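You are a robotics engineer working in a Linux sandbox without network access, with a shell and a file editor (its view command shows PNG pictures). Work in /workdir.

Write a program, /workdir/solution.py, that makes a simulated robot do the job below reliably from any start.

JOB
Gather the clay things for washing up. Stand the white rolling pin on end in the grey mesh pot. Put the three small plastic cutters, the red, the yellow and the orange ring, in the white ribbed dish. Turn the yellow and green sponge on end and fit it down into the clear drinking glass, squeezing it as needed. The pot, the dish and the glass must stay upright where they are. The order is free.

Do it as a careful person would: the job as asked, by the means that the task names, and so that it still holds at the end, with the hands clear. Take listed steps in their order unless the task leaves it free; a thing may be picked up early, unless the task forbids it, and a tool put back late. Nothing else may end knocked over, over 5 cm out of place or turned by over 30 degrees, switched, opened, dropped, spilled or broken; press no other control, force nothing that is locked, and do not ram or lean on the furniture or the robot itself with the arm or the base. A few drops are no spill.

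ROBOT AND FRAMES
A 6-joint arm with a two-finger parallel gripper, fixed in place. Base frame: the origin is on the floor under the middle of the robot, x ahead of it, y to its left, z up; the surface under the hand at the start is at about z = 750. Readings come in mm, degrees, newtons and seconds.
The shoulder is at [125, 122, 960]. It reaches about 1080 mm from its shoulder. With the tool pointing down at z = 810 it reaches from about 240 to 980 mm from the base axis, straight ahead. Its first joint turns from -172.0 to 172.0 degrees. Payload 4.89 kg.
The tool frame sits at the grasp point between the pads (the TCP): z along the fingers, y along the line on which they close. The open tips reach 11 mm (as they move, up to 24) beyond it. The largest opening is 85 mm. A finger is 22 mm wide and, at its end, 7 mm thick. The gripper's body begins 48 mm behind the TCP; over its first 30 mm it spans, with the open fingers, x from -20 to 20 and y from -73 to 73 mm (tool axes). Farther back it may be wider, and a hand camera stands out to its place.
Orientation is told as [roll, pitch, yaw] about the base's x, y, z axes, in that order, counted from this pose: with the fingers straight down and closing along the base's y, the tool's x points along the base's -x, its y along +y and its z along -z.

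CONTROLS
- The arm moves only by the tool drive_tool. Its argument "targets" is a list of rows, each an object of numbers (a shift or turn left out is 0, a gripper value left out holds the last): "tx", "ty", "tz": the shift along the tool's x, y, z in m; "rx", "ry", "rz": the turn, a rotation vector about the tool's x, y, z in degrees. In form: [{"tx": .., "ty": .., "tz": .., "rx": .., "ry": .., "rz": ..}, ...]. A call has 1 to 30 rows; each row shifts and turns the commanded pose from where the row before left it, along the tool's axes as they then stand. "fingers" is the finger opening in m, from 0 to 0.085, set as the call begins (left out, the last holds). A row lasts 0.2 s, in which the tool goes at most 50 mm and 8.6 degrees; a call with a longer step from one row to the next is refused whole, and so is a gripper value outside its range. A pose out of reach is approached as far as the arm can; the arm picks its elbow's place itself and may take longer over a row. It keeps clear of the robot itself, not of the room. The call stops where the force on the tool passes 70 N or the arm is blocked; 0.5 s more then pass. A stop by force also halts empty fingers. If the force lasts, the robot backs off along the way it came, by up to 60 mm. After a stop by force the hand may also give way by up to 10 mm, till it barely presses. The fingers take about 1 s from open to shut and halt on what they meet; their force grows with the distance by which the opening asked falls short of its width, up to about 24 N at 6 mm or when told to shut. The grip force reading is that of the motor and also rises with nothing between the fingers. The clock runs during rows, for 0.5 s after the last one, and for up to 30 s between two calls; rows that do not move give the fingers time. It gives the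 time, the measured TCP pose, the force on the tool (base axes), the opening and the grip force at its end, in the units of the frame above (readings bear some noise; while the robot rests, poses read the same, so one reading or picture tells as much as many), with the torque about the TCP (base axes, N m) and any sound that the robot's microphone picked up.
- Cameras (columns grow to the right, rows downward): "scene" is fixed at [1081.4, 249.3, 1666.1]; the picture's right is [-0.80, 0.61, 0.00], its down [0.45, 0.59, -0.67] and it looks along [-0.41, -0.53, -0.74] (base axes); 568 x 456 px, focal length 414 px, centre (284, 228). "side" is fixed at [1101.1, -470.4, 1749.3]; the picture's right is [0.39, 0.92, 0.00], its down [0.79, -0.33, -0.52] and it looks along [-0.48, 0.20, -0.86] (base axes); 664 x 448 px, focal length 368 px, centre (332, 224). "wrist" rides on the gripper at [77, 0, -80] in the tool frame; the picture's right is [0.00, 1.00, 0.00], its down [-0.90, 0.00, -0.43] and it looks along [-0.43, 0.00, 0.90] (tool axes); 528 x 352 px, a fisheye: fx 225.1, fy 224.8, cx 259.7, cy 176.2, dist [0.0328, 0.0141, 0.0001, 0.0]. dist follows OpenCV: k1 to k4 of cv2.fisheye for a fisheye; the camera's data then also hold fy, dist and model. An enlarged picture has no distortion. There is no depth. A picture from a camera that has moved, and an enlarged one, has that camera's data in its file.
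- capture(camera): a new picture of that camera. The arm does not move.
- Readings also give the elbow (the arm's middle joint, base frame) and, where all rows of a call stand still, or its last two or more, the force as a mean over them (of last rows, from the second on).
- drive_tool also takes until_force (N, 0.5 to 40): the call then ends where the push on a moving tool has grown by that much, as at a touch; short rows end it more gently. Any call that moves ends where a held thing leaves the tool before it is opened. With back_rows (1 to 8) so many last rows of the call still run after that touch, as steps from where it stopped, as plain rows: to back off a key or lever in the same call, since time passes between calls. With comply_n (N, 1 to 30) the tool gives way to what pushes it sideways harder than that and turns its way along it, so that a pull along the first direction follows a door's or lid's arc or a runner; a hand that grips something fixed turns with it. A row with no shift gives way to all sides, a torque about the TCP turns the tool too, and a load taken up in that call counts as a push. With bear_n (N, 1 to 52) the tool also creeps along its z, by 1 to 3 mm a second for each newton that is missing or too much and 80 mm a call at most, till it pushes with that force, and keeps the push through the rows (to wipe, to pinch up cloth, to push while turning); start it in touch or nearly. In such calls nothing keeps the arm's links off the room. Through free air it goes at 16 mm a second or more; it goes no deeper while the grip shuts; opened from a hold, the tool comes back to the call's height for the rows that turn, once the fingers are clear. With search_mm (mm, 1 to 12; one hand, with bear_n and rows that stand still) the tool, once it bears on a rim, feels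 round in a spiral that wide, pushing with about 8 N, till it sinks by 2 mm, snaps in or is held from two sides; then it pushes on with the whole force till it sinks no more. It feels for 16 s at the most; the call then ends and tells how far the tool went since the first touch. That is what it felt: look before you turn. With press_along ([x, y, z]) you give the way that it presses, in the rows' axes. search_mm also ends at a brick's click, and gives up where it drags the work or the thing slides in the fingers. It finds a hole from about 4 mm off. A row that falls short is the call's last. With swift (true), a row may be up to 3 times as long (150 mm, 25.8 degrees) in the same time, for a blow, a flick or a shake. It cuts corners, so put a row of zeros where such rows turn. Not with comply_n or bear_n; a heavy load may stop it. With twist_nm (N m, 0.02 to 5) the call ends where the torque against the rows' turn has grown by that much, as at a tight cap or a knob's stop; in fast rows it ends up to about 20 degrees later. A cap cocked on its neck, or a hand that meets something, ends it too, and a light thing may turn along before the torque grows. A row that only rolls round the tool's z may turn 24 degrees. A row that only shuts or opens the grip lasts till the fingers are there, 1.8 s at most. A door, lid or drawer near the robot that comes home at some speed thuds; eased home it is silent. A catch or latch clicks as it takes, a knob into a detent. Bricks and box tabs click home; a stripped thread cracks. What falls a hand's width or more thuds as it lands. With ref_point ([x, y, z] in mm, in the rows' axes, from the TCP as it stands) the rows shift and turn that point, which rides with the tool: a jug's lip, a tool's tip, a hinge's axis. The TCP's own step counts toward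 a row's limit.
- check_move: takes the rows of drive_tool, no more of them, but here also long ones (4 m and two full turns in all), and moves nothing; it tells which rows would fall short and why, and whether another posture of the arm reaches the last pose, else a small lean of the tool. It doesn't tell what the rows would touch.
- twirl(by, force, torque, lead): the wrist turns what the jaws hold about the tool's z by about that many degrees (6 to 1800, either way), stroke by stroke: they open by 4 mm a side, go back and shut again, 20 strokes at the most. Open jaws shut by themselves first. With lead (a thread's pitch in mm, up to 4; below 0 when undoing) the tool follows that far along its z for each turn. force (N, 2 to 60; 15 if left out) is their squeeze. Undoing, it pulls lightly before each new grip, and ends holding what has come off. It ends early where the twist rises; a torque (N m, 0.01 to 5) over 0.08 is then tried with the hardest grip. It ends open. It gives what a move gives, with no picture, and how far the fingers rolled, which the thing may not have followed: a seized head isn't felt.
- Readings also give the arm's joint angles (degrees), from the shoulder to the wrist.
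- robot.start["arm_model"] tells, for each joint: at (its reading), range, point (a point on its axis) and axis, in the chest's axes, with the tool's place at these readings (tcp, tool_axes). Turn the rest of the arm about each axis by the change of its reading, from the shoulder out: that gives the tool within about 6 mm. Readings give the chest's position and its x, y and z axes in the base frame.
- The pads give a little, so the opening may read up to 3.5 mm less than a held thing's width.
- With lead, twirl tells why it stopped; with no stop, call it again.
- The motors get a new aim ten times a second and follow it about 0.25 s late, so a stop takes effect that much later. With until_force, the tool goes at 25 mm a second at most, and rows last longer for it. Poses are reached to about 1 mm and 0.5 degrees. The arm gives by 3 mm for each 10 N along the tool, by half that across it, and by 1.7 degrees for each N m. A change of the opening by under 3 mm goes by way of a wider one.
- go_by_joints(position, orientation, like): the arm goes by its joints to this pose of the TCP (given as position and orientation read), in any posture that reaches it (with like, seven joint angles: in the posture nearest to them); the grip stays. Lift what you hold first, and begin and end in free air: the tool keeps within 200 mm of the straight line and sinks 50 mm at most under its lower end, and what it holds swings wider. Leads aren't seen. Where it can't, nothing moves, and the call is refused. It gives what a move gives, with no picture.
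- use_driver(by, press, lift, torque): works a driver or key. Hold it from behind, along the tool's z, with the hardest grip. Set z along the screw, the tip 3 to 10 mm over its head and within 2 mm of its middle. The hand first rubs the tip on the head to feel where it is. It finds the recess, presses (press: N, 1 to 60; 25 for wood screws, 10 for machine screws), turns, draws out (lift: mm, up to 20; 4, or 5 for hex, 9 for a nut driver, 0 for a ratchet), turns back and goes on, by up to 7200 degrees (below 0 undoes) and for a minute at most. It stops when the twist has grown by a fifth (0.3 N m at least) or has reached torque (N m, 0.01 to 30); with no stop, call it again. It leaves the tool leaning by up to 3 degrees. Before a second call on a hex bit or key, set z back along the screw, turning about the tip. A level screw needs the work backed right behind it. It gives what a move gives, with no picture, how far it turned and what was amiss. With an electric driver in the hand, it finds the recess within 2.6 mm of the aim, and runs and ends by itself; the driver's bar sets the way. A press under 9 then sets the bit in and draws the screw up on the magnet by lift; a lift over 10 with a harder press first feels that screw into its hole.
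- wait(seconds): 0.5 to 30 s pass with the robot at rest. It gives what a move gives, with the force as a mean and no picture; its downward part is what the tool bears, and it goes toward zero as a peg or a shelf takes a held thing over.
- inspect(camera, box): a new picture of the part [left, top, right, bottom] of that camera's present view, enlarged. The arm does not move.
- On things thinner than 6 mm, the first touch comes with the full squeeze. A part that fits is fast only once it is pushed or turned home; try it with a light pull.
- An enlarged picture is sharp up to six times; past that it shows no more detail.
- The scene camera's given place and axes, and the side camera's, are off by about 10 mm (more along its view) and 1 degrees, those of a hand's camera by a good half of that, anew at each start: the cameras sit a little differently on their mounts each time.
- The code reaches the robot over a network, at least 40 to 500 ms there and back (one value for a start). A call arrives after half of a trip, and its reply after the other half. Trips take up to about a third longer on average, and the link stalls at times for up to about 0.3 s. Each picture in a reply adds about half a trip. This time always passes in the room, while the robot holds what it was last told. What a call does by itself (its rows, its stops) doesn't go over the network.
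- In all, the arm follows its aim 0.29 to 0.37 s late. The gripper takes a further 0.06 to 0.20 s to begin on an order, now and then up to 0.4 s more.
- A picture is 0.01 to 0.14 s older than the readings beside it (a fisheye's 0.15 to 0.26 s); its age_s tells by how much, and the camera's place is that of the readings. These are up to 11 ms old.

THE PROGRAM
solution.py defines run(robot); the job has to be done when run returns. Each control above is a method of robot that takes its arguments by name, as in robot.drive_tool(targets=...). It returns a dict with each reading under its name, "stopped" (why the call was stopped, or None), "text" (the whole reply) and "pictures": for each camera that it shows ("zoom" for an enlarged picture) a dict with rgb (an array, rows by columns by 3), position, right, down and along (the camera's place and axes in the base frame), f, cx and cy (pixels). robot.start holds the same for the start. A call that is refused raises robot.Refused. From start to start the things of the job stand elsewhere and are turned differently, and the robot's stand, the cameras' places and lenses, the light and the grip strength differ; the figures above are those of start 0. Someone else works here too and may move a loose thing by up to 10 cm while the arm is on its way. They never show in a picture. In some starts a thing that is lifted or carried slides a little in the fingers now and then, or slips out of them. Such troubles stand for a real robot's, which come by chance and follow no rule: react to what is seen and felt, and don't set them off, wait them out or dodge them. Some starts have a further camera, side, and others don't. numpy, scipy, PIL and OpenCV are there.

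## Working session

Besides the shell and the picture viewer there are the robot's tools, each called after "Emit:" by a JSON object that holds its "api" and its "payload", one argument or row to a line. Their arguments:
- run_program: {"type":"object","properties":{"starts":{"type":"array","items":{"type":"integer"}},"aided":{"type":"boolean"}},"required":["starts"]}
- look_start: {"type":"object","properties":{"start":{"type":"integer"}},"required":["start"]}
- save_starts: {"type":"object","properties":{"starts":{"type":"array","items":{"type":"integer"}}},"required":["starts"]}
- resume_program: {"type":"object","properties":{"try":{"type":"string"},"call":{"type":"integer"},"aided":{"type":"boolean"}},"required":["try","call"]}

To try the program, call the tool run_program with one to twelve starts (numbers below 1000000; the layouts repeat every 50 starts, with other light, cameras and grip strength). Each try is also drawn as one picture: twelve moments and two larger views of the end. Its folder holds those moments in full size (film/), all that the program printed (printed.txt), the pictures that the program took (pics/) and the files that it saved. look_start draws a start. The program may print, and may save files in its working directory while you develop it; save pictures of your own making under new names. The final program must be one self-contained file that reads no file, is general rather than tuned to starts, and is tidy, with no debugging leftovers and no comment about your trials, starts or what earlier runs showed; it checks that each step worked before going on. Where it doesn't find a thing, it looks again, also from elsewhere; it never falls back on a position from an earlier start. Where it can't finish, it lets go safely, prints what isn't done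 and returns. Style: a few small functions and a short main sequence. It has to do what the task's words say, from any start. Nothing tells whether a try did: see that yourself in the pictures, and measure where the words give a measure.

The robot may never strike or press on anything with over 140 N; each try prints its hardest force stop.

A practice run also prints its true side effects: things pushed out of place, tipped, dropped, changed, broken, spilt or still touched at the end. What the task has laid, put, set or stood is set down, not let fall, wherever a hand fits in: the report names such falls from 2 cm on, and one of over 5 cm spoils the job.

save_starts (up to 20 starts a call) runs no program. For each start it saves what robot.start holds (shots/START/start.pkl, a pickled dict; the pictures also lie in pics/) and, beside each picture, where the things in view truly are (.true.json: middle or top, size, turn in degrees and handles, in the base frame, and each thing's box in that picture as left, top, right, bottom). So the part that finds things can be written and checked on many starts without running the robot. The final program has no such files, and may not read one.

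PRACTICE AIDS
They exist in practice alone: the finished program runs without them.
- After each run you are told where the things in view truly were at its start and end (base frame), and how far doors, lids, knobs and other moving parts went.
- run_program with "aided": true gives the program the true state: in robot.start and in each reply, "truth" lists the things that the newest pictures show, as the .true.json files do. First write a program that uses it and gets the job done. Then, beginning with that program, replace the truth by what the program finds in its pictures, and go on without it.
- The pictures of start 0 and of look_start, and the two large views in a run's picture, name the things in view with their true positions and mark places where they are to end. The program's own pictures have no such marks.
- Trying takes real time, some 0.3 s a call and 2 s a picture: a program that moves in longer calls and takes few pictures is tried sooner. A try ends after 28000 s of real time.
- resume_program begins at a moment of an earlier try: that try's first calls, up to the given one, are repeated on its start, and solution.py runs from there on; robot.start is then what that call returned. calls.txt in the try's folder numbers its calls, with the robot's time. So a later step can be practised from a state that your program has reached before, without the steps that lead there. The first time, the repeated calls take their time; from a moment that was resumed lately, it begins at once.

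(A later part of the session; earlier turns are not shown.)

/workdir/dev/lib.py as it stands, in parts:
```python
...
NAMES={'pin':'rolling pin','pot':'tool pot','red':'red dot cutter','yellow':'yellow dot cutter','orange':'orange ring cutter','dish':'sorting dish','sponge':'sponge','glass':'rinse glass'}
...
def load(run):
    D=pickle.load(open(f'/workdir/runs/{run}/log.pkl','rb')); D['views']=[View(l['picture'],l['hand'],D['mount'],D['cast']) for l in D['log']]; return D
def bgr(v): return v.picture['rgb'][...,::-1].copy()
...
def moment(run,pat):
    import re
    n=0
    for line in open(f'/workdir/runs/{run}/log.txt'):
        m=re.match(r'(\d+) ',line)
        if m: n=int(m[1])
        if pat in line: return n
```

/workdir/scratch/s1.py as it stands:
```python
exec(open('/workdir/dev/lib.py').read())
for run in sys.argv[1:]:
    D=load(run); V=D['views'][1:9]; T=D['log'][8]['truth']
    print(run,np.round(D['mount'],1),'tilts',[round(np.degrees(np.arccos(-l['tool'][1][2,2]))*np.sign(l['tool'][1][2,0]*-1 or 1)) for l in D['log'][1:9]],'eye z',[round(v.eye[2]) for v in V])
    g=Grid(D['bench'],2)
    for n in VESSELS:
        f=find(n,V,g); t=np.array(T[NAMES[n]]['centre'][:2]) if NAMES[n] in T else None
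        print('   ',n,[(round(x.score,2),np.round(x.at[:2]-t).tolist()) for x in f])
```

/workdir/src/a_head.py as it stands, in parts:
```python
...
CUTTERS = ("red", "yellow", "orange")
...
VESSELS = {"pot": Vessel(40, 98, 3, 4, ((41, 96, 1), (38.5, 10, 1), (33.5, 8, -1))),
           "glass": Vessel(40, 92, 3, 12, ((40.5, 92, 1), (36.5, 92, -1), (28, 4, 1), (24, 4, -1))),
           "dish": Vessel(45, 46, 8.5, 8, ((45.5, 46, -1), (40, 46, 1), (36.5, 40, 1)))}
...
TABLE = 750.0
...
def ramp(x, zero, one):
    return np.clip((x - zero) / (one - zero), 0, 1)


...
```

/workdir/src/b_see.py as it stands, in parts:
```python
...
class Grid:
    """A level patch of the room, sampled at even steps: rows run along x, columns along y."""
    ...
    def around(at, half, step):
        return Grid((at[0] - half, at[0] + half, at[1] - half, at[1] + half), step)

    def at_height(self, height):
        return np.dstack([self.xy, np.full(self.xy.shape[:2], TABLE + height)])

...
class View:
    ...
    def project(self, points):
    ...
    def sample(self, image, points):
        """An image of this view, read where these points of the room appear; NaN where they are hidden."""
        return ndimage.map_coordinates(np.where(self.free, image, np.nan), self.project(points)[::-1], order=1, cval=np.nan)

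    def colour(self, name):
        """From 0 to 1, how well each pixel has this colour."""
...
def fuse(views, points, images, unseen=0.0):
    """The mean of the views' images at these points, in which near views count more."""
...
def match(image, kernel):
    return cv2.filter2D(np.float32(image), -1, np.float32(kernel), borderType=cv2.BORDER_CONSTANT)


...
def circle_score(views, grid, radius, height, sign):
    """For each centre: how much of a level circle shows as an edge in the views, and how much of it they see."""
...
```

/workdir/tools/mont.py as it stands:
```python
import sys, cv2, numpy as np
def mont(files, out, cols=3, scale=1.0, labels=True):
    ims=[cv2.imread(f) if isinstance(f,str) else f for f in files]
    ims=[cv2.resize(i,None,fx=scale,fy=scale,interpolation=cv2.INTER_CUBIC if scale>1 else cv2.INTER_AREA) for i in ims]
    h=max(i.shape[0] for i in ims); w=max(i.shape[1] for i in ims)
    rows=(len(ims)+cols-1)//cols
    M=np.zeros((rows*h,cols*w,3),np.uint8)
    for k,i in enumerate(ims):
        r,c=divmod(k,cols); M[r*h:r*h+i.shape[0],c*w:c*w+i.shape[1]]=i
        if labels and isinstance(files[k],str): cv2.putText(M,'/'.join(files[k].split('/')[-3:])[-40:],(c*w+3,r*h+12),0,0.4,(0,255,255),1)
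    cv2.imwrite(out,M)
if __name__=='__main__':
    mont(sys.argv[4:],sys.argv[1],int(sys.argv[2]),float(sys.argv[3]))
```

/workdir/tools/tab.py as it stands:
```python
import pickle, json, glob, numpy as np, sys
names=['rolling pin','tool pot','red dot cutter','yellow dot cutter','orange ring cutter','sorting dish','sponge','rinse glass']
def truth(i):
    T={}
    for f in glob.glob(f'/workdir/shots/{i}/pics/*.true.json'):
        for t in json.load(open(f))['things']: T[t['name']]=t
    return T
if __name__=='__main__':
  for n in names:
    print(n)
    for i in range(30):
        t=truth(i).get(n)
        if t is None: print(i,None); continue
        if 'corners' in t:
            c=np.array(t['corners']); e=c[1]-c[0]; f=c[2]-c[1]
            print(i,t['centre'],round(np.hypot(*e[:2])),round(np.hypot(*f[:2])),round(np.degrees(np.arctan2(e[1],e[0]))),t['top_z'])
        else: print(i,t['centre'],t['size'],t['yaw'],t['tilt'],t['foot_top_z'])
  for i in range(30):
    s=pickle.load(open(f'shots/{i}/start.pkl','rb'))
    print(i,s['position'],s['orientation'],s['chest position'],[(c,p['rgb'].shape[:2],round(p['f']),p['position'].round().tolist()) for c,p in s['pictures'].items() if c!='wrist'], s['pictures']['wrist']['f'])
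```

Emit:
{"api": "run_program", "payload": {
  "starts": [12,28,9,23,54,55],
  "aided": true
}}

```text
start 12: the program ran to its end; ended at 353 s after 138 calls; force stops 0; side effects: none; picture: runs/021_start12/film.png
truly, at the start (base frame, mm): rolling pin middle [619.0, -459.0, 764.0], turned 41.0 degrees; tool pot middle [469.0, -503.0, 799.0], turned 174.0 degrees; red dot cutter middle [624.0, -293.0, 756.0], turned -90.0 degrees; sorting dish middle [1025.0, -77.0, 773.0], turned 50.0 degrees; yellow dot cutter middle [631.0, -316.0, 756.0], turned -105.0 degrees; orange ring cutter middle [541.0, -309.0, 755.0], turned -159.0 degrees; sponge middle [1059.0, 67.0, 766.0]; rinse glass middle [886.0, -47.0, 796.0], turned -85.0 degrees; cream clay bead middle [577.0, 41.0, 753.0], turned -80.0 degrees; pink clay bead middle [579.0, 28.0, 753.0], turned -105.0 degrees; cream clay bead middle [591.0, 36.0, 753.0], turned -20.0 degrees; cream clay bead middle [593.0, 50.0, 753.0], turned -40.0 degrees; pink clay bead middle [593.0, 19.0, 753.0], turned -138.0 degrees; cream clay bead middle [601.0, 29.0, 753.0], turned 10.0 degrees; pink clay bead middle [604.0, 42.0, 753.0], turned -80.0 degrees; large white clay block middle [627.0, -32.0, 762.0]
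truly, at the end (base frame, mm): rolling pin middle [471.0, -501.0, 866.0], turned 58.0 degrees; tool pot middle [469.0, -503.0, 799.0], turned 175.0 degrees; red dot cutter middle [1045.0, -84.0, 764.0], turned -30.0 degrees; sorting dish middle [1025.0, -77.0, 773.0], turned 50.0 degrees; yellow dot cutter middle [1017.0, -75.0, 764.0], turned -86.0 degrees; orange ring cutter middle [1042.0, -67.0, 763.0], turned -153.0 degrees; sponge middle [886.0, -49.0, 836.0]; rinse glass middle [886.0, -47.0, 796.0], turned -85.0 degrees; ball stylus middle [620.0, -503.0, 755.0], turned 41.0 degrees; needle tool middle [656.0, -504.0, 754.0], turned 25.0 degrees; oval steel scraper middle [495.0, -351.0, 752.0], turned 8.0 degrees; chain-nose pliers middle [686.0, -540.0, 756.0], turned -90.0 degrees; black clay patty middle [496.0, -307.0, 753.0]; pliers handle middle [684.0, -572.0, 756.0], turned to -0.0 degrees (shut 0.0, open 14.0); resin brush middle [745.0, -370.0, 755.0], turned 88.0 degrees; dark purple clay offcut middle [686.0, -253.0, 775.0]
truly, parts that move: dial turns from 0 (shut) to 355 (open) degrees: 0 at the start, 0 to 0 on the way, 0 at the end; UV lamp start key slides from 0 (shut) to 2 (open) mm: -0 at the start, -0 to -0 on the way, -0 at the end; UV lamp drawer slides from 0 (shut) to 85 (open) mm: 0 at the start, 0 to 0 on the way, 0 at the end; pliers handle turns from 0 (shut) to 14 (open) degrees: -0 at the start, -0 to -0 on the way, -0 at the end
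trouble: there is no room to press the sponge
trouble: there is no room to press the sponge
trouble: there is no room to press the sponge
not done: the sponge is not all the way down in the glass

start 28: the program ran to its end; ended at 333 s after 138 calls; force stops 0; side effects: none; picture: runs/021_start28/film.png
truly, at the start (base frame, mm): rolling pin middle [619.0, -409.0, 764.0], turned 41.0 degrees; tool pot middle [469.0, -484.0, 799.0], turned -1.0 degrees; red dot cutter middle [624.0, -243.0, 756.0], turned -90.0 degrees; sorting dish middle [1022.0, -10.0, 773.0], turned -151.0 degrees; yellow dot cutter middle [631.0, -266.0, 756.0], turned -105.0 degrees; orange ring cutter middle [578.0, -235.0, 755.0], turned 80.0 degrees; sponge middle [1040.0, 306.0, 766.0]; rinse glass middle [781.0, 168.0, 796.0], turned -67.0 degrees; clay scale tare button middle [554.0, 330.0, 769.0], slid to -0.0 (shut 0.0, open 2.0); sheeter thickness dial middle [590.0, 553.0, 855.0], turned to 0.0 degrees (shut 0.0, open 100.0); clay scale middle [640.0, 385.0, 759.0], turned -90.0 degrees; clear bead tray middle [626.0, 111.0, 753.0], turned -90.0 degrees; daisy charm middle [456.0, -26.0, 758.0], turned -90.0 degrees; daisy charm middle [474.0, -26.0, 758.0], turned -90.0 degrees; daisy charm middle [491.0, -23.0, 758.0], turned -90.0 degrees; daisy charm middle [441.0, -37.0, 758.0], turned -90.0 degrees
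truly, at the end (base frame, mm): rolling pin middle [469.0, -481.0, 866.0], turned -149.0 degrees; tool pot middle [469.0, -484.0, 799.0], turned -1.0 degrees; sorting dish middle [1022.0, -10.0, 773.0], turned -151.0 degrees; yellow dot cutter middle [1011.0, -9.0, 764.0], turned -86.0 degrees; orange ring cutter middle [1027.0, -25.0, 763.0], turned 115.0 degrees; sponge middle [782.0, 169.0, 837.0]; rinse glass middle [781.0, 168.0, 796.0], turned -67.0 degrees; ball stylus middle [620.0, -453.0, 755.0], turned 41.0 degrees; needle tool middle [656.0, -455.0, 754.0], turned 25.0 degrees; chain-nose pliers middle [686.0, -490.0, 756.0], turned -90.0 degrees; oval steel scraper middle [495.0, -301.0, 752.0], turned 8.0 degrees; pliers handle middle [684.0, -522.0, 756.0], turned to -0.0 degrees (shut 0.0, open 14.0); black clay patty middle [496.0, -257.0, 753.0]; resin brush middle [745.0, -320.0, 755.0], turned 88.0 degrees; white cabochon mould middle [792.0, -385.0, 754.0], turned -99.0 degrees; dark purple clay offcut middle [686.0, -203.0, 775.0]
truly, parts that move: clay scale tare button slides from 0 (shut) to 2 (open) mm: -0 at the start, -0 to -0 on the way, -0 at the end; sheeter thickness dial turns from 0 (shut) to 100 (open) degrees: 0 at the start, 0 to 0 on the way, 0 at the end; dial turns from 0 (shut) to 355 (open) degrees: 0 at the start, 0 to 0 on the way, 0 at the end; UV lamp start key slides from 0 (shut) to 2 (open) mm: -0 at the start, -0 to -0 on the way, -0 at the end; UV lamp drawer slides from 0 (shut) to 85 (open) mm: 0 at the start, 0 to 0 on the way, 0 at the end; pliers handle turns from 0 (shut) to 14 (open) degrees: -0 at the start, -0 to -0 on the way, -0 at the end
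trouble: there is no room to press the sponge
trouble: there is no room to press the sponge
trouble: there is no room to press the sponge
not done: the sponge is not all the way down in the glass

start 9: the program ran to its end; ended at 355 s after 166 calls; force stops 0; side effects: none; picture: runs/021_start9/film.png
truly, at the start (base frame, mm): rolling pin middle [569.0, -409.0, 764.0], turned 41.0 degrees; tool pot middle [430.0, -410.0, 799.0], turned -90.0 degrees; red dot cutter middle [574.0, -243.0, 756.0], turned -90.0 degrees; sorting dish middle [913.0, -137.0, 773.0], turned 178.0 degrees; yellow dot cutter middle [581.0, -266.0, 756.0], turned -105.0 degrees; orange ring cutter middle [451.0, -475.0, 755.0], turned -156.0 degrees; sponge middle [938.0, 94.0, 766.0]; rinse glass middle [708.0, 150.0, 796.0], turned -108.0 degrees; dark purple clay offcut middle [636.0, -203.0, 775.0]; ochre clay lump middle [571.0, -89.0, 758.0]; crumpled violet clay lump middle [614.0, -98.0, 758.0]; oblong lilac clay lump middle [630.0, -123.0, 756.0]; pink clay lump middle [633.0, -82.0, 759.0]; purple clay slab middle [576.0, -38.0, 755.0]; two-flower charm middle [451.0, -81.0, 758.0], turned -100.0 degrees; two-flower charm middle [459.0, -65.0, 758.0], turned -90.0 degrees
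truly, at the end (base frame, mm): rolling pin middle [430.0, -411.0, 866.0], turned -177.0 degrees; tool pot middle [430.0, -410.0, 799.0], turned -90.0 degrees; red dot cutter middle [928.0, -146.0, 764.0], turned -30.0 degrees; sorting dish middle [913.0, -137.0, 773.0], turned 178.0 degrees; yellow dot cutter middle [906.0, -125.0, 764.0], turned -147.0 degrees; orange ring cutter middle [899.0, -143.0, 763.0], turned -76.0 degrees; sponge middle [708.0, 151.0, 837.0]; rinse glass middle [708.0, 150.0, 796.0], turned -108.0 degrees; lid of the box for ear hooks middle [812.0, -188.0, 759.0], turned -58.0 degrees; empty box for ear hooks middle [812.0, -188.0, 755.0], turned -58.0 degrees; yellow clay lump middle [766.0, -15.0, 757.0]; pink baked pendant middle [763.0, -140.0, 752.0], turned 80.0 degrees; pink baked pendant middle [757.0, -89.0, 752.0], turned -50.0 degrees; resin jar lid middle [765.0, -250.0, 801.0], turned -98.0 degrees; gift box lid middle [1100.0, -150.0, 756.0], turned -90.0 degrees; gift box middle [1100.0, 0.0, 763.0], turned -90.0 degrees
truly, parts that move: dial turns from 0 (shut) to 355 (open) degrees: 0 at the start, 0 to 0 on the way, 0 at the end; UV lamp start key slides from 0 (shut) to 2 (open) mm: -0 at the start, -0 to -0 on the way, -0 at the end; UV lamp drawer slides from 0 (shut) to 85 (open) mm: 0 at the start, 0 to 0 on the way, 0 at the end; pliers handle turns from 0 (shut) to 14 (open) degrees: -0 at the start, -0 to -0 on the way, -0 at the end
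trouble: there is no room to get at the orange
trouble: there is no room to get at the orange
trouble: there is no room to press the sponge
trouble: there is no room to press the sponge
trouble: there is no room to press the sponge
not done: the sponge is not all the way down in the glass
trouble: there is no room to get at the orange
trouble: there is no room to get at the orange
trouble: there is no room to get at the orange
not done: the orange is not in the dish

start 23: the program ran to its end; ended at 1036 s after 408 calls; force stops 0; side effects: none; picture: runs/021_start23/film.png
truly, at the start (base frame, mm): rolling pin middle [519.0, -459.0, 764.0], turned 41.0 degrees; tool pot middle [363.0, -455.0, 799.0], turned 107.0 degrees; sorting dish middle [915.0, -228.0, 773.0], turned 35.0 degrees; orange ring cutter middle [480.0, -334.0, 755.0], turned -6.0 degrees; sponge middle [1014.0, 123.0, 766.0]; rinse glass middle [912.0, -98.0, 796.0], turned -8.0 degrees; black clay patty middle [396.0, -307.0, 753.0]; oval steel scraper middle [395.0, -351.0, 752.0], turned 8.0 degrees; daisy charm middle [371.0, -179.0, 758.0], turned -90.0 degrees; daisy charm middle [364.0, -162.0, 758.0], turned -90.0 degrees; two-flower charm middle [382.0, -164.0, 758.0], turned -150.0 degrees
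truly, at the end (base frame, mm): rolling pin middle [914.0, -230.0, 870.0], turned -20.0 degrees; tool pot middle [363.0, -455.0, 799.0], turned 107.0 degrees; red dot cutter middle [523.0, -290.0, 756.0], turned -90.0 degrees; sorting dish middle [915.0, -228.0, 773.0], turned 35.0 degrees; yellow dot cutter middle [542.0, -315.0, 756.0], turned -11.0 degrees; orange ring cutter middle [477.0, -332.0, 755.0], turned -5.0 degrees; sponge middle [912.0, -98.0, 847.0]; rinse glass middle [912.0, -98.0, 796.0], turned -8.0 degrees; resin jar lid middle [715.0, -300.0, 801.0], turned -98.0 degrees; UV curing lamp middle [810.0, -450.0, 786.0], turned 180.0 degrees; UV lamp drawer middle [810.0, -424.0, 768.0], slid to 0.0 (shut 0.0, open 85.0); lid of the box for ear hooks middle [762.0, -238.0, 759.0], turned -58.0 degrees; resin jar middle [715.0, -300.0, 776.0], turned -98.0 degrees; pink baked pendant middle [713.0, -190.0, 752.0], turned 80.0 degrees; white cabochon mould middle [692.0, -435.0, 754.0], turned -99.0 degrees; UV curing lamp plug middle [800.0, -590.0, 900.0], turned 180.0 degrees
truly, parts that move: dial turns from 0 (shut) to 355 (open) degrees: 0 at the start, 0 to 0 on the way, 0 at the end; UV lamp start key slides from 0 (shut) to 2 (open) mm: -0 at the start, -0 to -0 on the way, -0 at the end; UV lamp drawer slides from 0 (shut) to 85 (open) mm: 0 at the start, 0 to 0 on the way, 0 at the end; pliers handle turns from 0 (shut) to 14 (open) degrees: -0 at the start, -0 to -0 on the way, -0 at the end
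trouble: there is no room to get at the dish
trouble: the fingers met something on the way to the red
trouble: there is no room to get at the dish
trouble: there is no room to get at the dish
trouble: there is no room to get at the dish
trouble: there is no room to get at the dish
trouble: there is no room to get at the dish
trouble: there is no room to get at the dish
trouble: there is no room to get at the dish
trouble: there is no room to press the sponge
trouble: there is no room to press the sponge
trouble: there is no room to press the sponge
not done: the sponge is not all the way down in the glass
trouble: there is no room to get at the dish
trouble: there is no room to get at the dish
trouble: there is no room to get at the dish
trouble: there is no room to get at the dish
trouble: there is no room to get at the dish
trouble: there is no room to get at the dish
trouble: there is no room to get at the dish
trouble: there is no room to get at the dish
trouble: there is no room to get at the dish
not done: the red is not in the dish
not done: the yellow is not in the dish
not done: the orange is not in the dish

start 54: the program ran to its end; ended at 315 s after 129 calls; force stops 0; side effects: none; picture: runs/021_start54/film.png
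truly, at the start (base frame, mm): rolling pin middle [519.0, -509.0, 764.0], turned 41.0 degrees; tool pot middle [360.0, -560.0, 799.0], turned 174.0 degrees; red dot cutter middle [524.0, -343.0, 756.0], turned -90.0 degrees; sorting dish middle [1028.0, -355.0, 773.0], turned -172.0 degrees; yellow dot cutter middle [531.0, -366.0, 756.0], turned -105.0 degrees; orange ring cutter middle [481.0, -358.0, 755.0], turned -89.0 degrees; sponge middle [736.0, 98.0, 766.0]; rinse glass middle [943.0, -130.0, 796.0], turned 27.0 degrees; oval steel scraper middle [395.0, -401.0, 752.0], turned 8.0 degrees; black clay patty middle [396.0, -357.0, 753.0]; ball stylus middle [520.0, -553.0, 755.0], turned 41.0 degrees; needle tool middle [556.0, -554.0, 754.0], turned 25.0 degrees; daisy charm middle [371.0, -229.0, 758.0], turned -90.0 degrees; chain-nose pliers middle [586.0, -590.0, 756.0], turned -90.0 degrees; two-flower charm middle [382.0, -214.0, 758.0], turned -150.0 degrees; daisy charm middle [364.0, -212.0, 758.0], turned -90.0 degrees
truly, at the end (base frame, mm): rolling pin middle [359.0, -560.0, 866.0], turned 48.0 degrees; tool pot middle [360.0, -560.0, 799.0], turned 174.0 degrees; red dot cutter middle [1047.0, -354.0, 764.0], turned 177.0 degrees; sorting dish middle [1028.0, -355.0, 773.0], turned -172.0 degrees; yellow dot cutter middle [1021.0, -355.0, 765.0], turned -177.0 degrees; orange ring cutter middle [1054.0, -368.0, 767.0], turned -176.0 degrees; sponge middle [943.0, -128.0, 847.0]; rinse glass middle [943.0, -130.0, 796.0], turned 27.0 degrees; ball stylus middle [520.0, -553.0, 755.0], turned 41.0 degrees; needle tool middle [556.0, -554.0, 754.0], turned 25.0 degrees; oval steel scraper middle [395.0, -401.0, 752.0], turned 8.0 degrees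; chain-nose pliers middle [586.0, -590.0, 756.0], turned -90.0 degrees; black clay patty middle [396.0, -357.0, 753.0]; pliers handle middle [584.0, -622.0, 756.0], turned to -0.0 degrees (shut 0.0, open 14.0); resin brush middle [645.0, -420.0, 755.0], turned 88.0 degrees; wrapped purple clay block middle [592.0, -311.0, 760.0], turned -86.0 degrees
truly, parts that move: dial turns from 0 (shut) to 355 (open) degrees: 0 at the start, 0 to 0 on the way, 0 at the end; UV lamp start key slides from 0 (shut) to 2 (open) mm: -0 at the start, -0 to -0 on the way, -0 at the end; UV lamp drawer slides from 0 (shut) to 85 (open) mm: 0 at the start, 0 to 0 on the way, 0 at the end; pliers handle turns from 0 (shut) to 14 (open) degrees: -0 at the start, -0 to -0 on the way, -0 at the end
trouble: there is no room to press the sponge
trouble: there is no room to press the sponge
trouble: there is no room to press the sponge
not done: the sponge is not all the way down in the glass

start 55: the program ran to its end; ended at 470 s after 205 calls; force stops 0; side effects: none; picture: runs/021_start55/film.png
truly, at the start (base frame, mm): rolling pin middle [469.0, -659.0, 764.0], turned 41.0 degrees; tool pot middle [330.0, -660.0, 799.0], turned -90.0 degrees; red dot cutter middle [474.0, -493.0, 756.0], turned -90.0 degrees; sorting dish middle [896.0, -247.0, 773.0], turned 75.0 degrees; yellow dot cutter middle [481.0, -516.0, 756.0], turned -105.0 degrees; orange ring cutter middle [412.0, -543.0, 755.0], turned -78.0 degrees; sponge middle [946.0, -104.0, 766.0]; rinse glass middle [782.0, -210.0, 796.0], turned 10.0 degrees; oval steel scraper middle [345.0, -551.0, 752.0], turned 8.0 degrees; black clay patty middle [346.0, -507.0, 753.0]; daisy charm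 middle [321.0, -379.0, 758.0], turned -90.0 degrees; daisy charm middle [314.0, -362.0, 758.0], turned -90.0 degrees; two-flower charm middle [332.0, -364.0, 758.0], turned -150.0 degrees; daisy charm middle [305.0, -344.0, 758.0], turned -90.0 degrees; daisy charm middle [322.0, -345.0, 758.0], turned -90.0 degrees; two-flower charm middle [340.0, -348.0, 758.0], turned -60.0 degrees
truly, at the end (base frame, mm): rolling pin middle [329.0, -659.0, 866.0], turned 112.0 degrees; tool pot middle [330.0, -660.0, 799.0], turned -90.0 degrees; red dot cutter middle [904.0, -262.0, 764.0], turned -60.0 degrees; sorting dish middle [896.0, -247.0, 773.0], turned 75.0 degrees; yellow dot cutter middle [904.0, -233.0, 764.0], turned -26.0 degrees; orange ring cutter middle [881.0, -248.0, 763.0], turned -75.0 degrees; sponge middle [783.0, -208.0, 838.0]; rinse glass middle [782.0, -210.0, 796.0], turned 10.0 degrees; gift box middle [1000.0, -250.0, 763.0], turned -90.0 degrees; bead jar lid middle [800.0, 2.0, 816.0], turned -98.0 degrees; bead jar middle [800.0, 2.0, 784.0], turned -98.0 degrees; baked white round middle [663.0, -169.0, 751.0], turned -90.0 degrees; yellow clay lump middle [666.0, -265.0, 757.0]; baked white round middle [646.0, -194.0, 751.0], turned -90.0 degrees; gift box lid middle [1000.0, -400.0, 756.0], turned -90.0 degrees; baked white round middle [631.0, -164.0, 751.0], turned -90.0 degrees
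truly, parts that move: dial turns from 0 (shut) to 355 (open) degrees: 0 at the start, 0 to 0 on the way, 0 at the end; UV lamp start key slides from 0 (shut) to 2 (open) mm: -0 at the start, -0 to -0 on the way, -0 at the end; UV lamp drawer slides from 0 (shut) to 85 (open) mm: 0 at the start, 0 to 0 on the way, 0 at the end; pliers handle turns from 0 (shut) to 14 (open) degrees: -0 at the start, -0 to -0 on the way, -0 at the end; desk lamp switch slides from 0 (shut) to 2 (open) mm: -0 at the start, -0 to -0 on the way, -0 at the end
trouble: there is no room to get at the orange
trouble: there is no room to get at the orange
trouble: there is no room to press the sponge
trouble: there is no room to press the sponge
trouble: there is no room to press the sponge
not done: the sponge is not all the way down in the glass
trouble: there is no room to get at the orange
trouble: there is no room to get at the orange
trouble: there is no room to get at the orange
not done: the orange is not in the dish
```

```bash
cd /workdir && grep -h "calibrate\|find_bench\|colour_cast" runs/021*/log.txt | paste - - - - | cut -c1-200; grep -m8 "glance\|spot" runs/021_start23/log.txt | cut -c1-200; for s in 12 28 9 54 55; do grep showing runs/021_start$s/log.txt | awk '{printf "%s %s; ",$3,$5}'; echo; done; python3 scratch/s1.py 021_start23 021_start12 021_start28 021_start9 021_start54 021_start55 | sed 's/np.float32//g'; cat > scratch/s2.py <<'E'
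exec(open('/workdir/dev/lib.py').read())
D=load('021_start23'); ims=[bgr(D['views'][k]) for k in (7,8,9,11)]
cv2.imwrite('/workdir/scratch/o.png',np.vstack([np.hstack(ims[:2]),np.hstack(ims[2:])]))
E
python3 scratch/s2.py
```

```text
  >> colour_cast = [-0.1  0.1] 	  >> find_bench = [414 1014 -594] 	  >> calibrate = [ 4.5  1.8 -9.3  0.5 -0.3  0.2] 	  >> find_bench = [408 1263 -597] 
  >> colour_cast = [ 0. -0.] 	  >> find_bench = [354 1098 -603] 	  >> calibrate = [ 0.6 -7.3 -5.   0.1  0.2  0.1] 	  >> find_bench = [312 1161 -600] 
  >> colour_cast = [0. 0.] 	  >> find_bench = [414 1068 -552] 	  >> calibrate = [ 2.2 -4.9 -3.9 -0.3  0.1  0.1] 	  >> find_bench = [408 1266 -546] 
  >> colour_cast = [ 0. -0.] 	  >> find_bench = [342 1107 -660] 	  >> calibrate = [ 0.3 -4.6  2.2  0.3  0.2  0.3] 	  >> find_bench = [312 1161 -651] 
  >> colour_cast = [ 0.1 -0. ] 	  >> find_bench = [342 1122 -801] 	  >> calibrate = [-4.3  1.1  3.2  0.6 -0.2 -0.4] 	  >> find_bench = [261 1113 -801] 
  >> colour_cast = [ 0. -0.] 	  >> calibrate = [-4.5  1.2  3.3  0.5 -0.1 -0.3] 	  >> find_bench = [261 1113 -798] 	  >> colour_cast = [ 0. -0.] 
  >> calibrate = [-4.8  0.9  3.3  0.5 -0.1 -0.4] 	  >> find_bench = [264 1113 -798] 	  >> colour_cast = [-0.  0.] 	  >> find_bench = [363 1020 -537] 
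  >> calibrate = [ 0.7  4.7 -8.8 -0.4 -0.3 -0. ] 	  >> find_bench = [357 1212 -549] 		
  >> glance pot = [Find(0.36 [ 914.5 -237.5  848. ] y0 None) Find(0.31 [1048.   -51.5  848. ] y0 None) Find(0.30 [ 755.5 -255.5  848. ] y0 None)] 
  >> glance pot = [Find(0.49 [ 913.5 -229.5  848. ] y0 None) Find(0.34 [909.  -91.5 848. ] y0 None) Find(0.21 [1005. -102.  848.] y0 None)] 
  >> spot pot = True Find(0.49 [ 913.5 -229.5  848. ] y0 None)
  >> glance glass = [Find(0.64 [912. -99. 842.] y0 None) Find(0.20 [ 915. -204.  842.] y0 None) Find(0.17 [ 750. -234.  842.] y0 None)] 
  >> spot glass = True Find(0.64 [912. -99. 842.] y0 None)
  >> glance dish = [Find(0.79 [ 914.5 -228.5  796. ] y0 None) Find(0.32 [1034.5  -84.5  796. ] y0 None) Find(0.27 [917.5 -78.5 796. ] y0 None)] 
  >> spot dish = True Find(0.79 [ 914.5 -228.5  796. ] y0 None)
  >> glance red = [Find(0.91 [ 523.3 -293.1  757. ] y90 [16.5 15.  13. ])] 
red 90.20; yellow 98.21; orange 29.53; sponge 2227.50; pin 1749.25; 
red 97.26; yellow 100.32; orange 37.19; sponge 2272.25; pin 1610.93; 
red 109.10; yellow 110.99; orange 4.57; orange 6.35; orange 14.37; sponge 2094.77; pin 1773.61; orange 10.92; orange 4.20; orange 2.95; 
red 163.65; yellow 151.78; orange 171.69; sponge 2273.32; pin 1811.95; 
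red 90.29; yellow 131.09; orange 1.56; orange 3.34; orange 2.60; sponge 2218.34; pin 1953.96; orange 2.80; orange 0.44; orange 4.93; 
021_start23 [ 0.6 -7.3 -5.   0.1  0.2  0.1] tilts [-15, 15, -15, 15, -15, -15, -15, 15] eye z [1133, 1078, 1133, 1078, 1134, 1133, 1133, 1078]
    pot [((0.24), [545.0, 355.0]), ((0.24), [-1.0, -1.0]), ((0.15), [683.0, 403.0])]
    glass [((0.39), [-2.0, 0.0]), ((0.13), [-404.0, 160.0]), ((0.12), [-518.0, -192.0])]
    dish [((0.51), [-1.0, 2.0]), ((0.19), [231.0, 656.0]), ((0.18), [-201.0, -60.0])]
021_start12 [ 4.5  1.8 -9.3  0.5 -0.3  0.2] tilts [-15, 15, -15, 15, -15, -15, -15, 15] eye z [1139, 1087, 1140, 1088, 1139, 1140, 1139, 1088]
    pot [((0.3), [1.0, 0.0]), ((0.2), [413.0, 456.0]), ((0.16), [681.0, 454.0])]
    glass [((0.35), [0.0, 0.0]), ((0.15), [-326.0, 406.0]), ((0.12), [-392.0, -240.0])]
    dish [((0.44), [1.0, 2.0]), ((0.23), [-201.0, -228.0]), ((0.17), [-459.0, 418.0])]
021_start28 [ 2.2 -4.9 -3.9 -0.3  0.1  0.1] tilts [-15, 15, -15, 15, -15, -15, -15, 15] eye z [1133, 1077, 1133, 1079, 1132, 1132, 1132, 1078]
    pot [((0.3), [1.0, 2.0]), ((0.16), [687.0, 484.0]), ((0.15), [111.0, 436.0])]
    glass [((0.52), [1.0, 0.0]), ((0.13), [-223.0, 156.0]), ((0.11), [-227.0, -222.0])]
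    dish [((0.43), [0.0, 2.0]), ((0.2), [-198.0, -246.0]), ((0.18), [10.0, 312.0])]
021_start9 [ 0.7  4.7 -8.8 -0.4 -0.3 -0. ] tilts [-15, 15, -15, 15, -15, -15, -15, 15] eye z [1138, 1088, 1139, 1089, 1140, 1139, 1142, 1090]
    pot [((0.28), [-1.0, -1.0]), ((0.16), [667.0, 407.0]), ((0.14), [171.0, -101.0])]
    glass [((0.54), [-1.0, 1.0]), ((0.14), [-199.0, 255.0]), ((0.12), [-203.0, -207.0])]
    dish [((0.49), [-2.0, 0.0]), ((0.21), [-144.0, -102.0]), ((0.17), [24.0, 226.0])]
021_start54 [ 0.3 -4.6  2.2  0.3  0.2  0.3] tilts [-15, 15, -15, 15, -30, -15, -15, 15] eye z [1128, 1075, 1127, 1075, 1115, 1128, 1127, 1075]
    pot [((0.36), [0.0, -1.0]), ((0.2), [580.0, 429.0]), ((0.15), [34.0, 391.0])]
    glass [((0.4), [-1.0, -1.0]), ((0.14), [-547.0, -209.0]), ((0.12), [-461.0, 117.0])]
    dish [((0.55), [0.0, 0.0]), ((0.17), [118.0, 722.0]), ((0.16), [-312.0, 16.0])]
021_start55 [-4.8  0.9  3.3  0.5 -0.1 -0.4] tilts [-15, 15, -15, 15, -30, -15, -15, 15] eye z [1127, 1077, 1125, 1077, 1113, 1127, 1127, 1076]
    pot [((0.32), [-2.0, 0.0]), ((0.17), [450.0, 448.0]), ((0.17), [14.0, 340.0])]
    glass [((0.62), [0.0, 0.0]), ((0.15), [-350.0, 46.0]), ((0.14), [-440.0, -280.0])]
    dish [((0.57), [0.0, 1.0]), ((0.19), [-222.0, -261.0]), ((0.18), [-356.0, 405.0])]
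```

View /workdir/scratch/o.png

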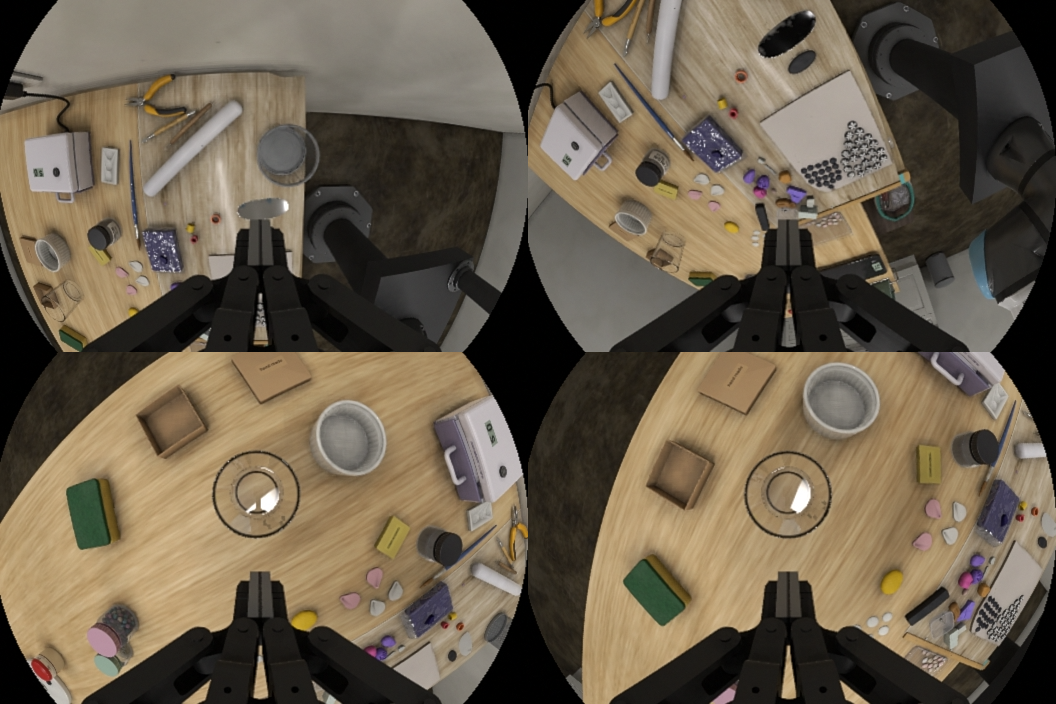

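```bash
cd /workdir && cat > scratch/s2.py <<'E'
exec(open('/workdir/dev/lib.py').read())
ims=[]
for run in ('021_start9','021_start55','021_start12','021_start28','021_start54'):
    D=load(run); n=moment(run,'showing orange'); k=[i for i,l in enumerate(D['log']) if l['n']==n][0]; v=D['views'][k]
    at=np.array(D['things']['dish'][1]); u,w=map(int,v.project(at))
    c=lambda im: cv2.resize(im[w-45:w+45,u-45:u+45],None,fx=2.6,fy=2.6,interpolation=cv2.INTER_CUBIC)
    ims.append(np.vstack([c(bgr(v)),c(np.uint8(255*np.dstack([v.colour('red'),v.colour('yellow'),v.colour('orange')]))),c(np.uint8(np.clip(np.dstack([v.blueness*400+128,v.redness*0+128,v.redness*300+128]),0,255)))]))
    T=D['log'][k]['truth']
    for nme in CUTTERS:
        if NAMES[nme] not in T: continue
        g=Grid.around(T[NAMES[nme]]['centre'],10,1); r=v.sample(v.redness,g.at_height(16)); b=v.sample(v.blueness,g.at_height(16)); m=(r-b*0.5)>np.nanpercentile(r-b*.5,75)
        print(run,nme,np.round([r[m].mean(),b[m].mean()],2),end='; ')
    print(np.round(D['cast'],2))
cv2.imwrite('/workdir/scratch/o.png',np.hstack(ims))
E
python3 scratch/s2.py
```

```text
021_start9 red [0.5  0.02]; 021_start9 yellow [ 0.14 -0.88]; 021_start9 orange [ 0.23 -0.12]; [-0.02  0.03]
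021_start55 red [0.39 0.04]; 021_start55 yellow [ 0.14 -0.95]; 021_start55 orange [ 0.23 -0.1 ]; [ 0.05 -0.03]
021_start12 red [0.49 0.01]; 021_start12 yellow [ 0.14 -0.8 ]; 021_start12 orange [ 0.35 -0.12]; [-0.1   0.09]
021_start28 red [0.45 0.02]; 021_start28 yellow [ 0.14 -0.84]; 021_start28 orange [ 0.3  -0.15]; [0.02 0.  ]
021_start54 red [ 0.69 -0.09]; 021_start54 yellow [ 0.14 -0.93]; 021_start54 orange [ 0.6  -0.45]; [ 0.03 -0.02]
```

View /workdir/scratch/o.png

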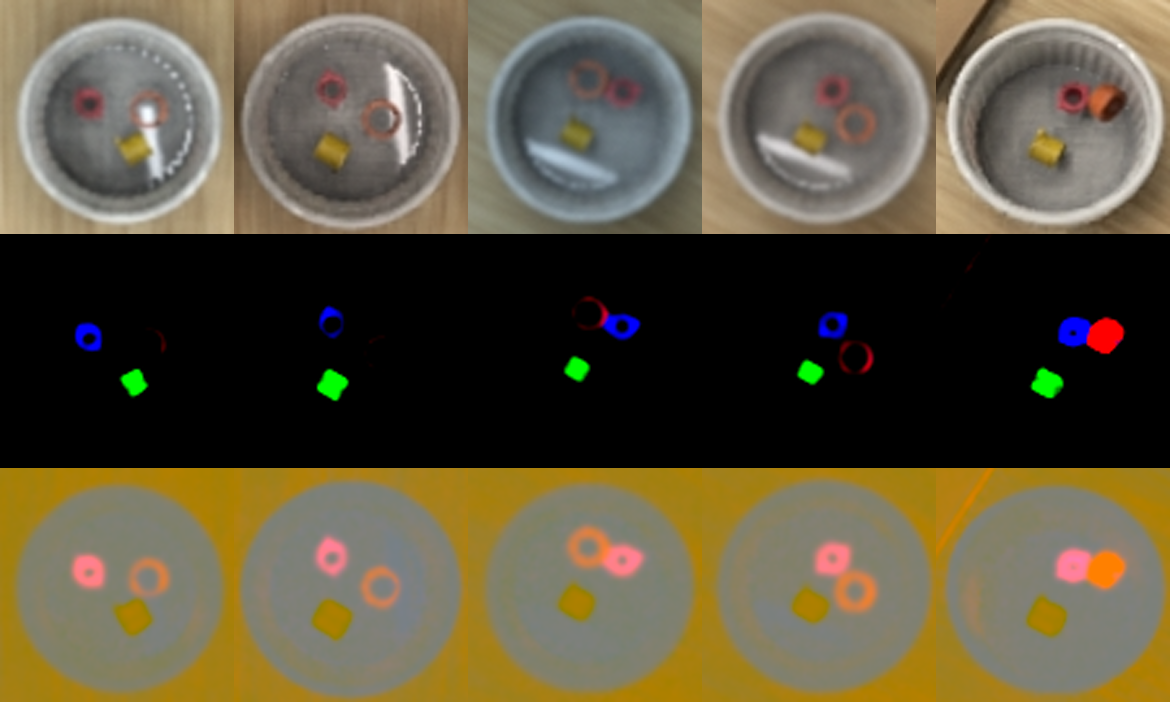

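```bash
cd /workdir && ls runs | tr '\n' ' '; cat > scratch/s5.py <<'E'
exec(open('/workdir/dev/lib.py').read())
from multiprocessing import Pool
def cs(views, grid, radius, height, sign, power):
    edges, seen = 0, 0
    for view in views:
        P=grid.at_height(height)
        light = cv2.GaussianBlur(view.sample(view.light + view.blueness / 2, P), (3, 3), 0.6)
        slopes = np.array(np.gradient(light, grid.step))
        slopes /= np.sqrt(np.sum(slopes ** 2, axis=0) + 0.02 ** 2)
        w=((view.eye[2]-TABLE-height)/np.linalg.norm(P-view.eye,axis=-1))**power
        edges, seen = edges + w*np.nan_to_num(slopes), seen + w*np.isfinite(slopes[0])
    offsets = grid.offsets(radius + 2 * grid.step)
    ring = ramp(abs(np.hypot(*offsets) - radius), grid.step, 0); ring /= ring.sum()
    return sum(match(edge, sign * ring * offset / radius) for edge, offset in zip(edges, offsets)), match(seen, ring)
def one(run):
    D=load(run); V=D['views'][1:9]; T=truth(int(run.split('start')[1])%50); T.update(D['log'][8]['truth']); g=Grid(D['bench'],2); out=f'{run:12}'
    wood=fuse(V,g.at_height(4),[v.wood for v in V]); disc=np.hypot(*g.offsets(28))<28; wood=match(wood,disc/disc.sum())
    for n in VESSELS:
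        t=np.array(T[NAMES[n]]['centre'][:2]); near=np.linalg.norm(g.xy-t,axis=-1)<15
        oth=np.any([np.linalg.norm(g.xy-np.array(T[NAMES[m]]['centre'][:2]),axis=-1)<45 for m in VESSELS],axis=0); out+=f' | {n}'
        for power in (0,2,4):
            e,s=np.sum([cs(V,g,*c,power) for c in VESSELS[n].circles],axis=0); sc=e/(s+0.15*len(VESSELS[n].circles)*(len(V)**.5 if power==0 else 1))
            out+=f' {100*sc[near].max():.0f}/{100*sc[~oth].max():.0f}'
        sc=sc*(wood if n=='glass' else 1-wood); out+=f' g{100*sc[near].max():.0f}/{100*sc[~oth].max():.0f}'
    return out
runs=[os.path.basename(os.path.dirname(p)) for p in sorted(glob.glob('/workdir/runs/0[12][0-9]_*/log.pkl')) if os.path.basename(os.path.dirname(p))[:3] in ('017','019','021')]
with Pool(2) as p:
    for o in p.imap(one,runs): print(o)
E
OMP_NUM_THREADS=1 timeout 560 python3 scratch/s5.py
```

```text
003_start0 004_start0 005_start5 006_start13 007_start13 008_start14 009_start1 009_start12 009_start15 009_start2 009_start25 009_start27 009_start28 009_start3 009_start5 009_start8 010_start27 010_start5 011_start14 012_start14 013_start14 014_start14 015_start14 015_start2 015_start5 016_start2 017_start1 017_start12 017_start14 017_start15 017_start2 017_start28 018_start0 019_start1 019_start12 019_start15 019_start2 019_start28 019_start3 020_start12 020_start23 020_start25 020_start28 020_start4 020_start9 021_start12 021_start23 021_start28 021_start54 021_start55 021_start9 017_start1   | pot 26/19 28/23 29/24 g29/21 | glass 41/13 50/16 55/17 g55/13 | dish 60/19 69/19 71/22 g52/22
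017_start12  | pot 33/19 34/21 34/21 g34/18 | glass 40/13 50/17 54/19 g54/11 | dish 53/22 60/23 62/24 g45/23
017_start14  | pot 34/16 40/20 43/22 g43/17 | glass 51/13 59/13 61/14 g61/12 | dish 63/19 69/24 71/24 g59/23
017_start15  | pot 40/25 42/27 42/26 g42/19 | glass 45/15 54/16 57/17 g57/12 | dish 55/21 66/22 69/23 g46/18
017_start2   | pot 35/19 36/22 38/23 g38/21 | glass 58/13 62/16 60/17 g59/14 | dish 62/20 71/21 74/20 g59/19
017_start28  | pot 34/23 37/24 37/23 g37/19 | glass 58/12 60/15 58/16 g58/12 | dish 57/23 64/25 66/25 g48/24
019_start1   | pot 27/18 30/20 31/21 g31/19 | glass 41/16 50/18 54/20 g54/16 | dish 60/19 69/21 71/21 g54/21
019_start12  | pot 33/21 35/23 35/23 g35/19 | glass 39/13 50/17 55/19 g55/11 | dish 53/22 60/23 62/23 g43/23
019_start15  | pot 41/23 44/24 44/23 g44/18 | glass 46/15 55/16 59/19 g59/13 | dish 55/21 66/23 70/23 g47/20
019_start2   | pot 34/19 36/22 37/22 g37/21 | glass 54/15 59/16 57/18 g56/13 | dish 60/19 69/20 73/20 g57/19
019_start28  | pot 31/21 35/23 36/22 g36/20 | glass 52/14 53/17 50/17 g50/12 | dish 57/24 64/25 66/25 g48/21
019_start3   | pot 37/17 40/20 39/22 g39/21 | glass 54/14 60/16 61/17 g56/13 | dish 62/19 69/19 70/21 g51/19
021_start12  | pot 30/16 35/21 36/26 g36/26 | glass 35/15 47/20 52/18 g52/11 | dish 44/23 51/23 51/23 g31/23
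021_start23  | pot 24/15 25/19 25/21 g25/20 | glass 39/13 50/16 56/18 g55/11 | dish 51/19 61/22 66/28 g47/28
021_start28  | pot 30/16 34/19 36/23 g36/22 | glass 52/13 54/15 51/17 g51/12 | dish 43/20 51/22 50/23 g28/23
021_start54  | pot 36/15 40/18 40/21 g40/21 | glass 40/14 51/17 54/18 g54/12 | dish 55/17 67/21 70/26 g49/26
021_start55  | pot 32/17 35/20 36/24 g36/23 | glass 62/15 69/17 69/18 g67/12 | dish 57/19 66/25 69/25 g50/25
021_start9   | pot 28/16 34/19 36/20 g36/20 | glass 54/14 57/20 55/19 g55/13 | dish 49/21 58/25 62/25 g44/22
```

```bash
cd /workdir && cat > scratch/s6.py <<'E'
exec(open('/workdir/dev/lib.py').read())
from multiprocessing import Pool
def grey(v): return ramp(abs(v.redness),0.13,0.07)*ramp(v.blueness,-0.16,-0.08)*ramp(v.blueness,0.25,0.15)*ramp(v.light,0.15,-0.05)*ramp(v.light,-1.5,-1.1)
def sc(V,g):
    e,s=np.sum([circle_score(V,g,*c) for c in VESSELS['pot'].circles],axis=0); e=e/(s+0.45*len(V)**.5)
    disc=np.hypot(*g.offsets(30))<30
    return e,match(fuse(V,g.at_height(4),[grey(v) for v in V],0.7),disc/disc.sum())
def one(run):
    D=load(run); V=D['views'][1:9]; T=truth(int(run.split('start')[1])%50); T.update(D['log'][8]['truth']); out=f'{run:12}'
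    t=np.array(T['tool pot']['centre'][:2]); dish=np.array(T['sorting dish']['centre'][:2])
    sets=[(V,Grid(D['bench'],2))]+[([v],Grid.around(t,160,1.5)) for v,l in zip(D['views'],D['log']) if l['tag'] and l['tag'][1]==['pot'] and 'dist' in v.picture and l['truth']['rolling pin']['centre'][2]!=866 and np.linalg.norm(v.eye[:2]-t)<250][:3]
    for W,g in sets:
        d=np.linalg.norm(g.xy-t,axis=-1); b=D['bench']; oth=(d>45)&(np.linalg.norm(g.xy-dish,axis=-1)>45)&(g.xy[...,0]>b[0])&(g.xy[...,1]>b[2])
        e,k=sc(W,g); c=np.unravel_index(np.argmax(np.where(d<15,e,0)),e.shape)
        out+=f' | {100*e[c]:.0f}/{100*e[oth].max():.0f} k{100*k[c]:.0f} {100*(e*k)[c]:.0f}/{100*(e*k)[oth].max():.0f}'
        if W is V:
            P=Grid.around(t,20,2).at_height(4); out+=' '+str(np.round([fuse(V,P,[getattr(v,a) for v in V]).mean() for a in('redness','blueness','light')],2))
    return out
runs=[os.path.basename(os.path.dirname(p)) for p in sorted(glob.glob('/workdir/runs/0[12][0-9]_*/log.pkl')) if os.path.basename(os.path.dirname(p))[:3] in ('015','019','021')]
with Pool(2) as p:
    for o in p.imap(one,runs): print(o)
E
OMP_NUM_THREADS=1 timeout 560 python3 scratch/s6.py
```

```text
015_start14  | 33/28 k99 32/11 [-0.03  0.01 -0.41]
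015_start2   | 34/24 k100 34/10 [-0.03  0.   -0.39]
015_start5   | 29/15 k100 29/13 [-0.03  0.02 -0.42]
019_start1   | 27/21 k100 27/11 [-0.03  0.01 -0.41] | 53/23 k100 53/12 | 64/27 k71 46/19 | 45/31 k86 39/20
019_start12  | 33/25 k100 33/9 [-0.03 -0.   -0.48] | 58/20 k100 58/9
019_start15  | 41/26 k100 41/11 [-0.02 -0.01 -0.39] | 66/24 k100 66/11 | 67/28 k71 48/18 | 55/28 k85 46/16
019_start2   | 34/32 k100 34/11 [-0.03  0.   -0.39] | 55/23 k100 55/11 | 45/22 k100 45/11 | 45/21 k100 45/12
019_start28  | 31/21 k100 31/11 [-0.02 -0.   -0.49] | 62/23 k100 62/11
019_start3   | 37/33 k100 37/10 [-0.03 -0.   -0.42] | 58/22 k100 58/9 | 64/24 k72 46/17 | 44/29 k86 38/20
021_start12  | 30/20 k100 30/12 [-0.03 -0.   -0.45] | 47/21 k100 47/10 | 61/27 k73 45/19 | 50/27 k88 44/19
021_start23  | 24/24 k100 24/12 [-0.04  0.03 -0.37]
021_start28  | 30/16 k100 30/13 [-0.02 -0.   -0.47] | 43/24 k100 43/15 | 57/25 k73 42/17 | 57/28 k89 51/14
021_start54  | 36/20 k100 36/12 [-0.03  0.02 -0.42] | 48/25 k100 48/11 | 65/26 k72 46/17 | 44/25 k86 38/18
021_start55  | 32/17 k100 32/14 [-0.03  0.02 -0.44] | 61/24 k100 61/17 | 64/26 k71 46/18 | 47/32 k85 40/19
021_start9   | 28/16 k100 28/12 [-0.03 -0.   -0.38] | 55/27 k100 55/15 | 65/27 k71 46/17 | 47/29 k85 40/18
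```

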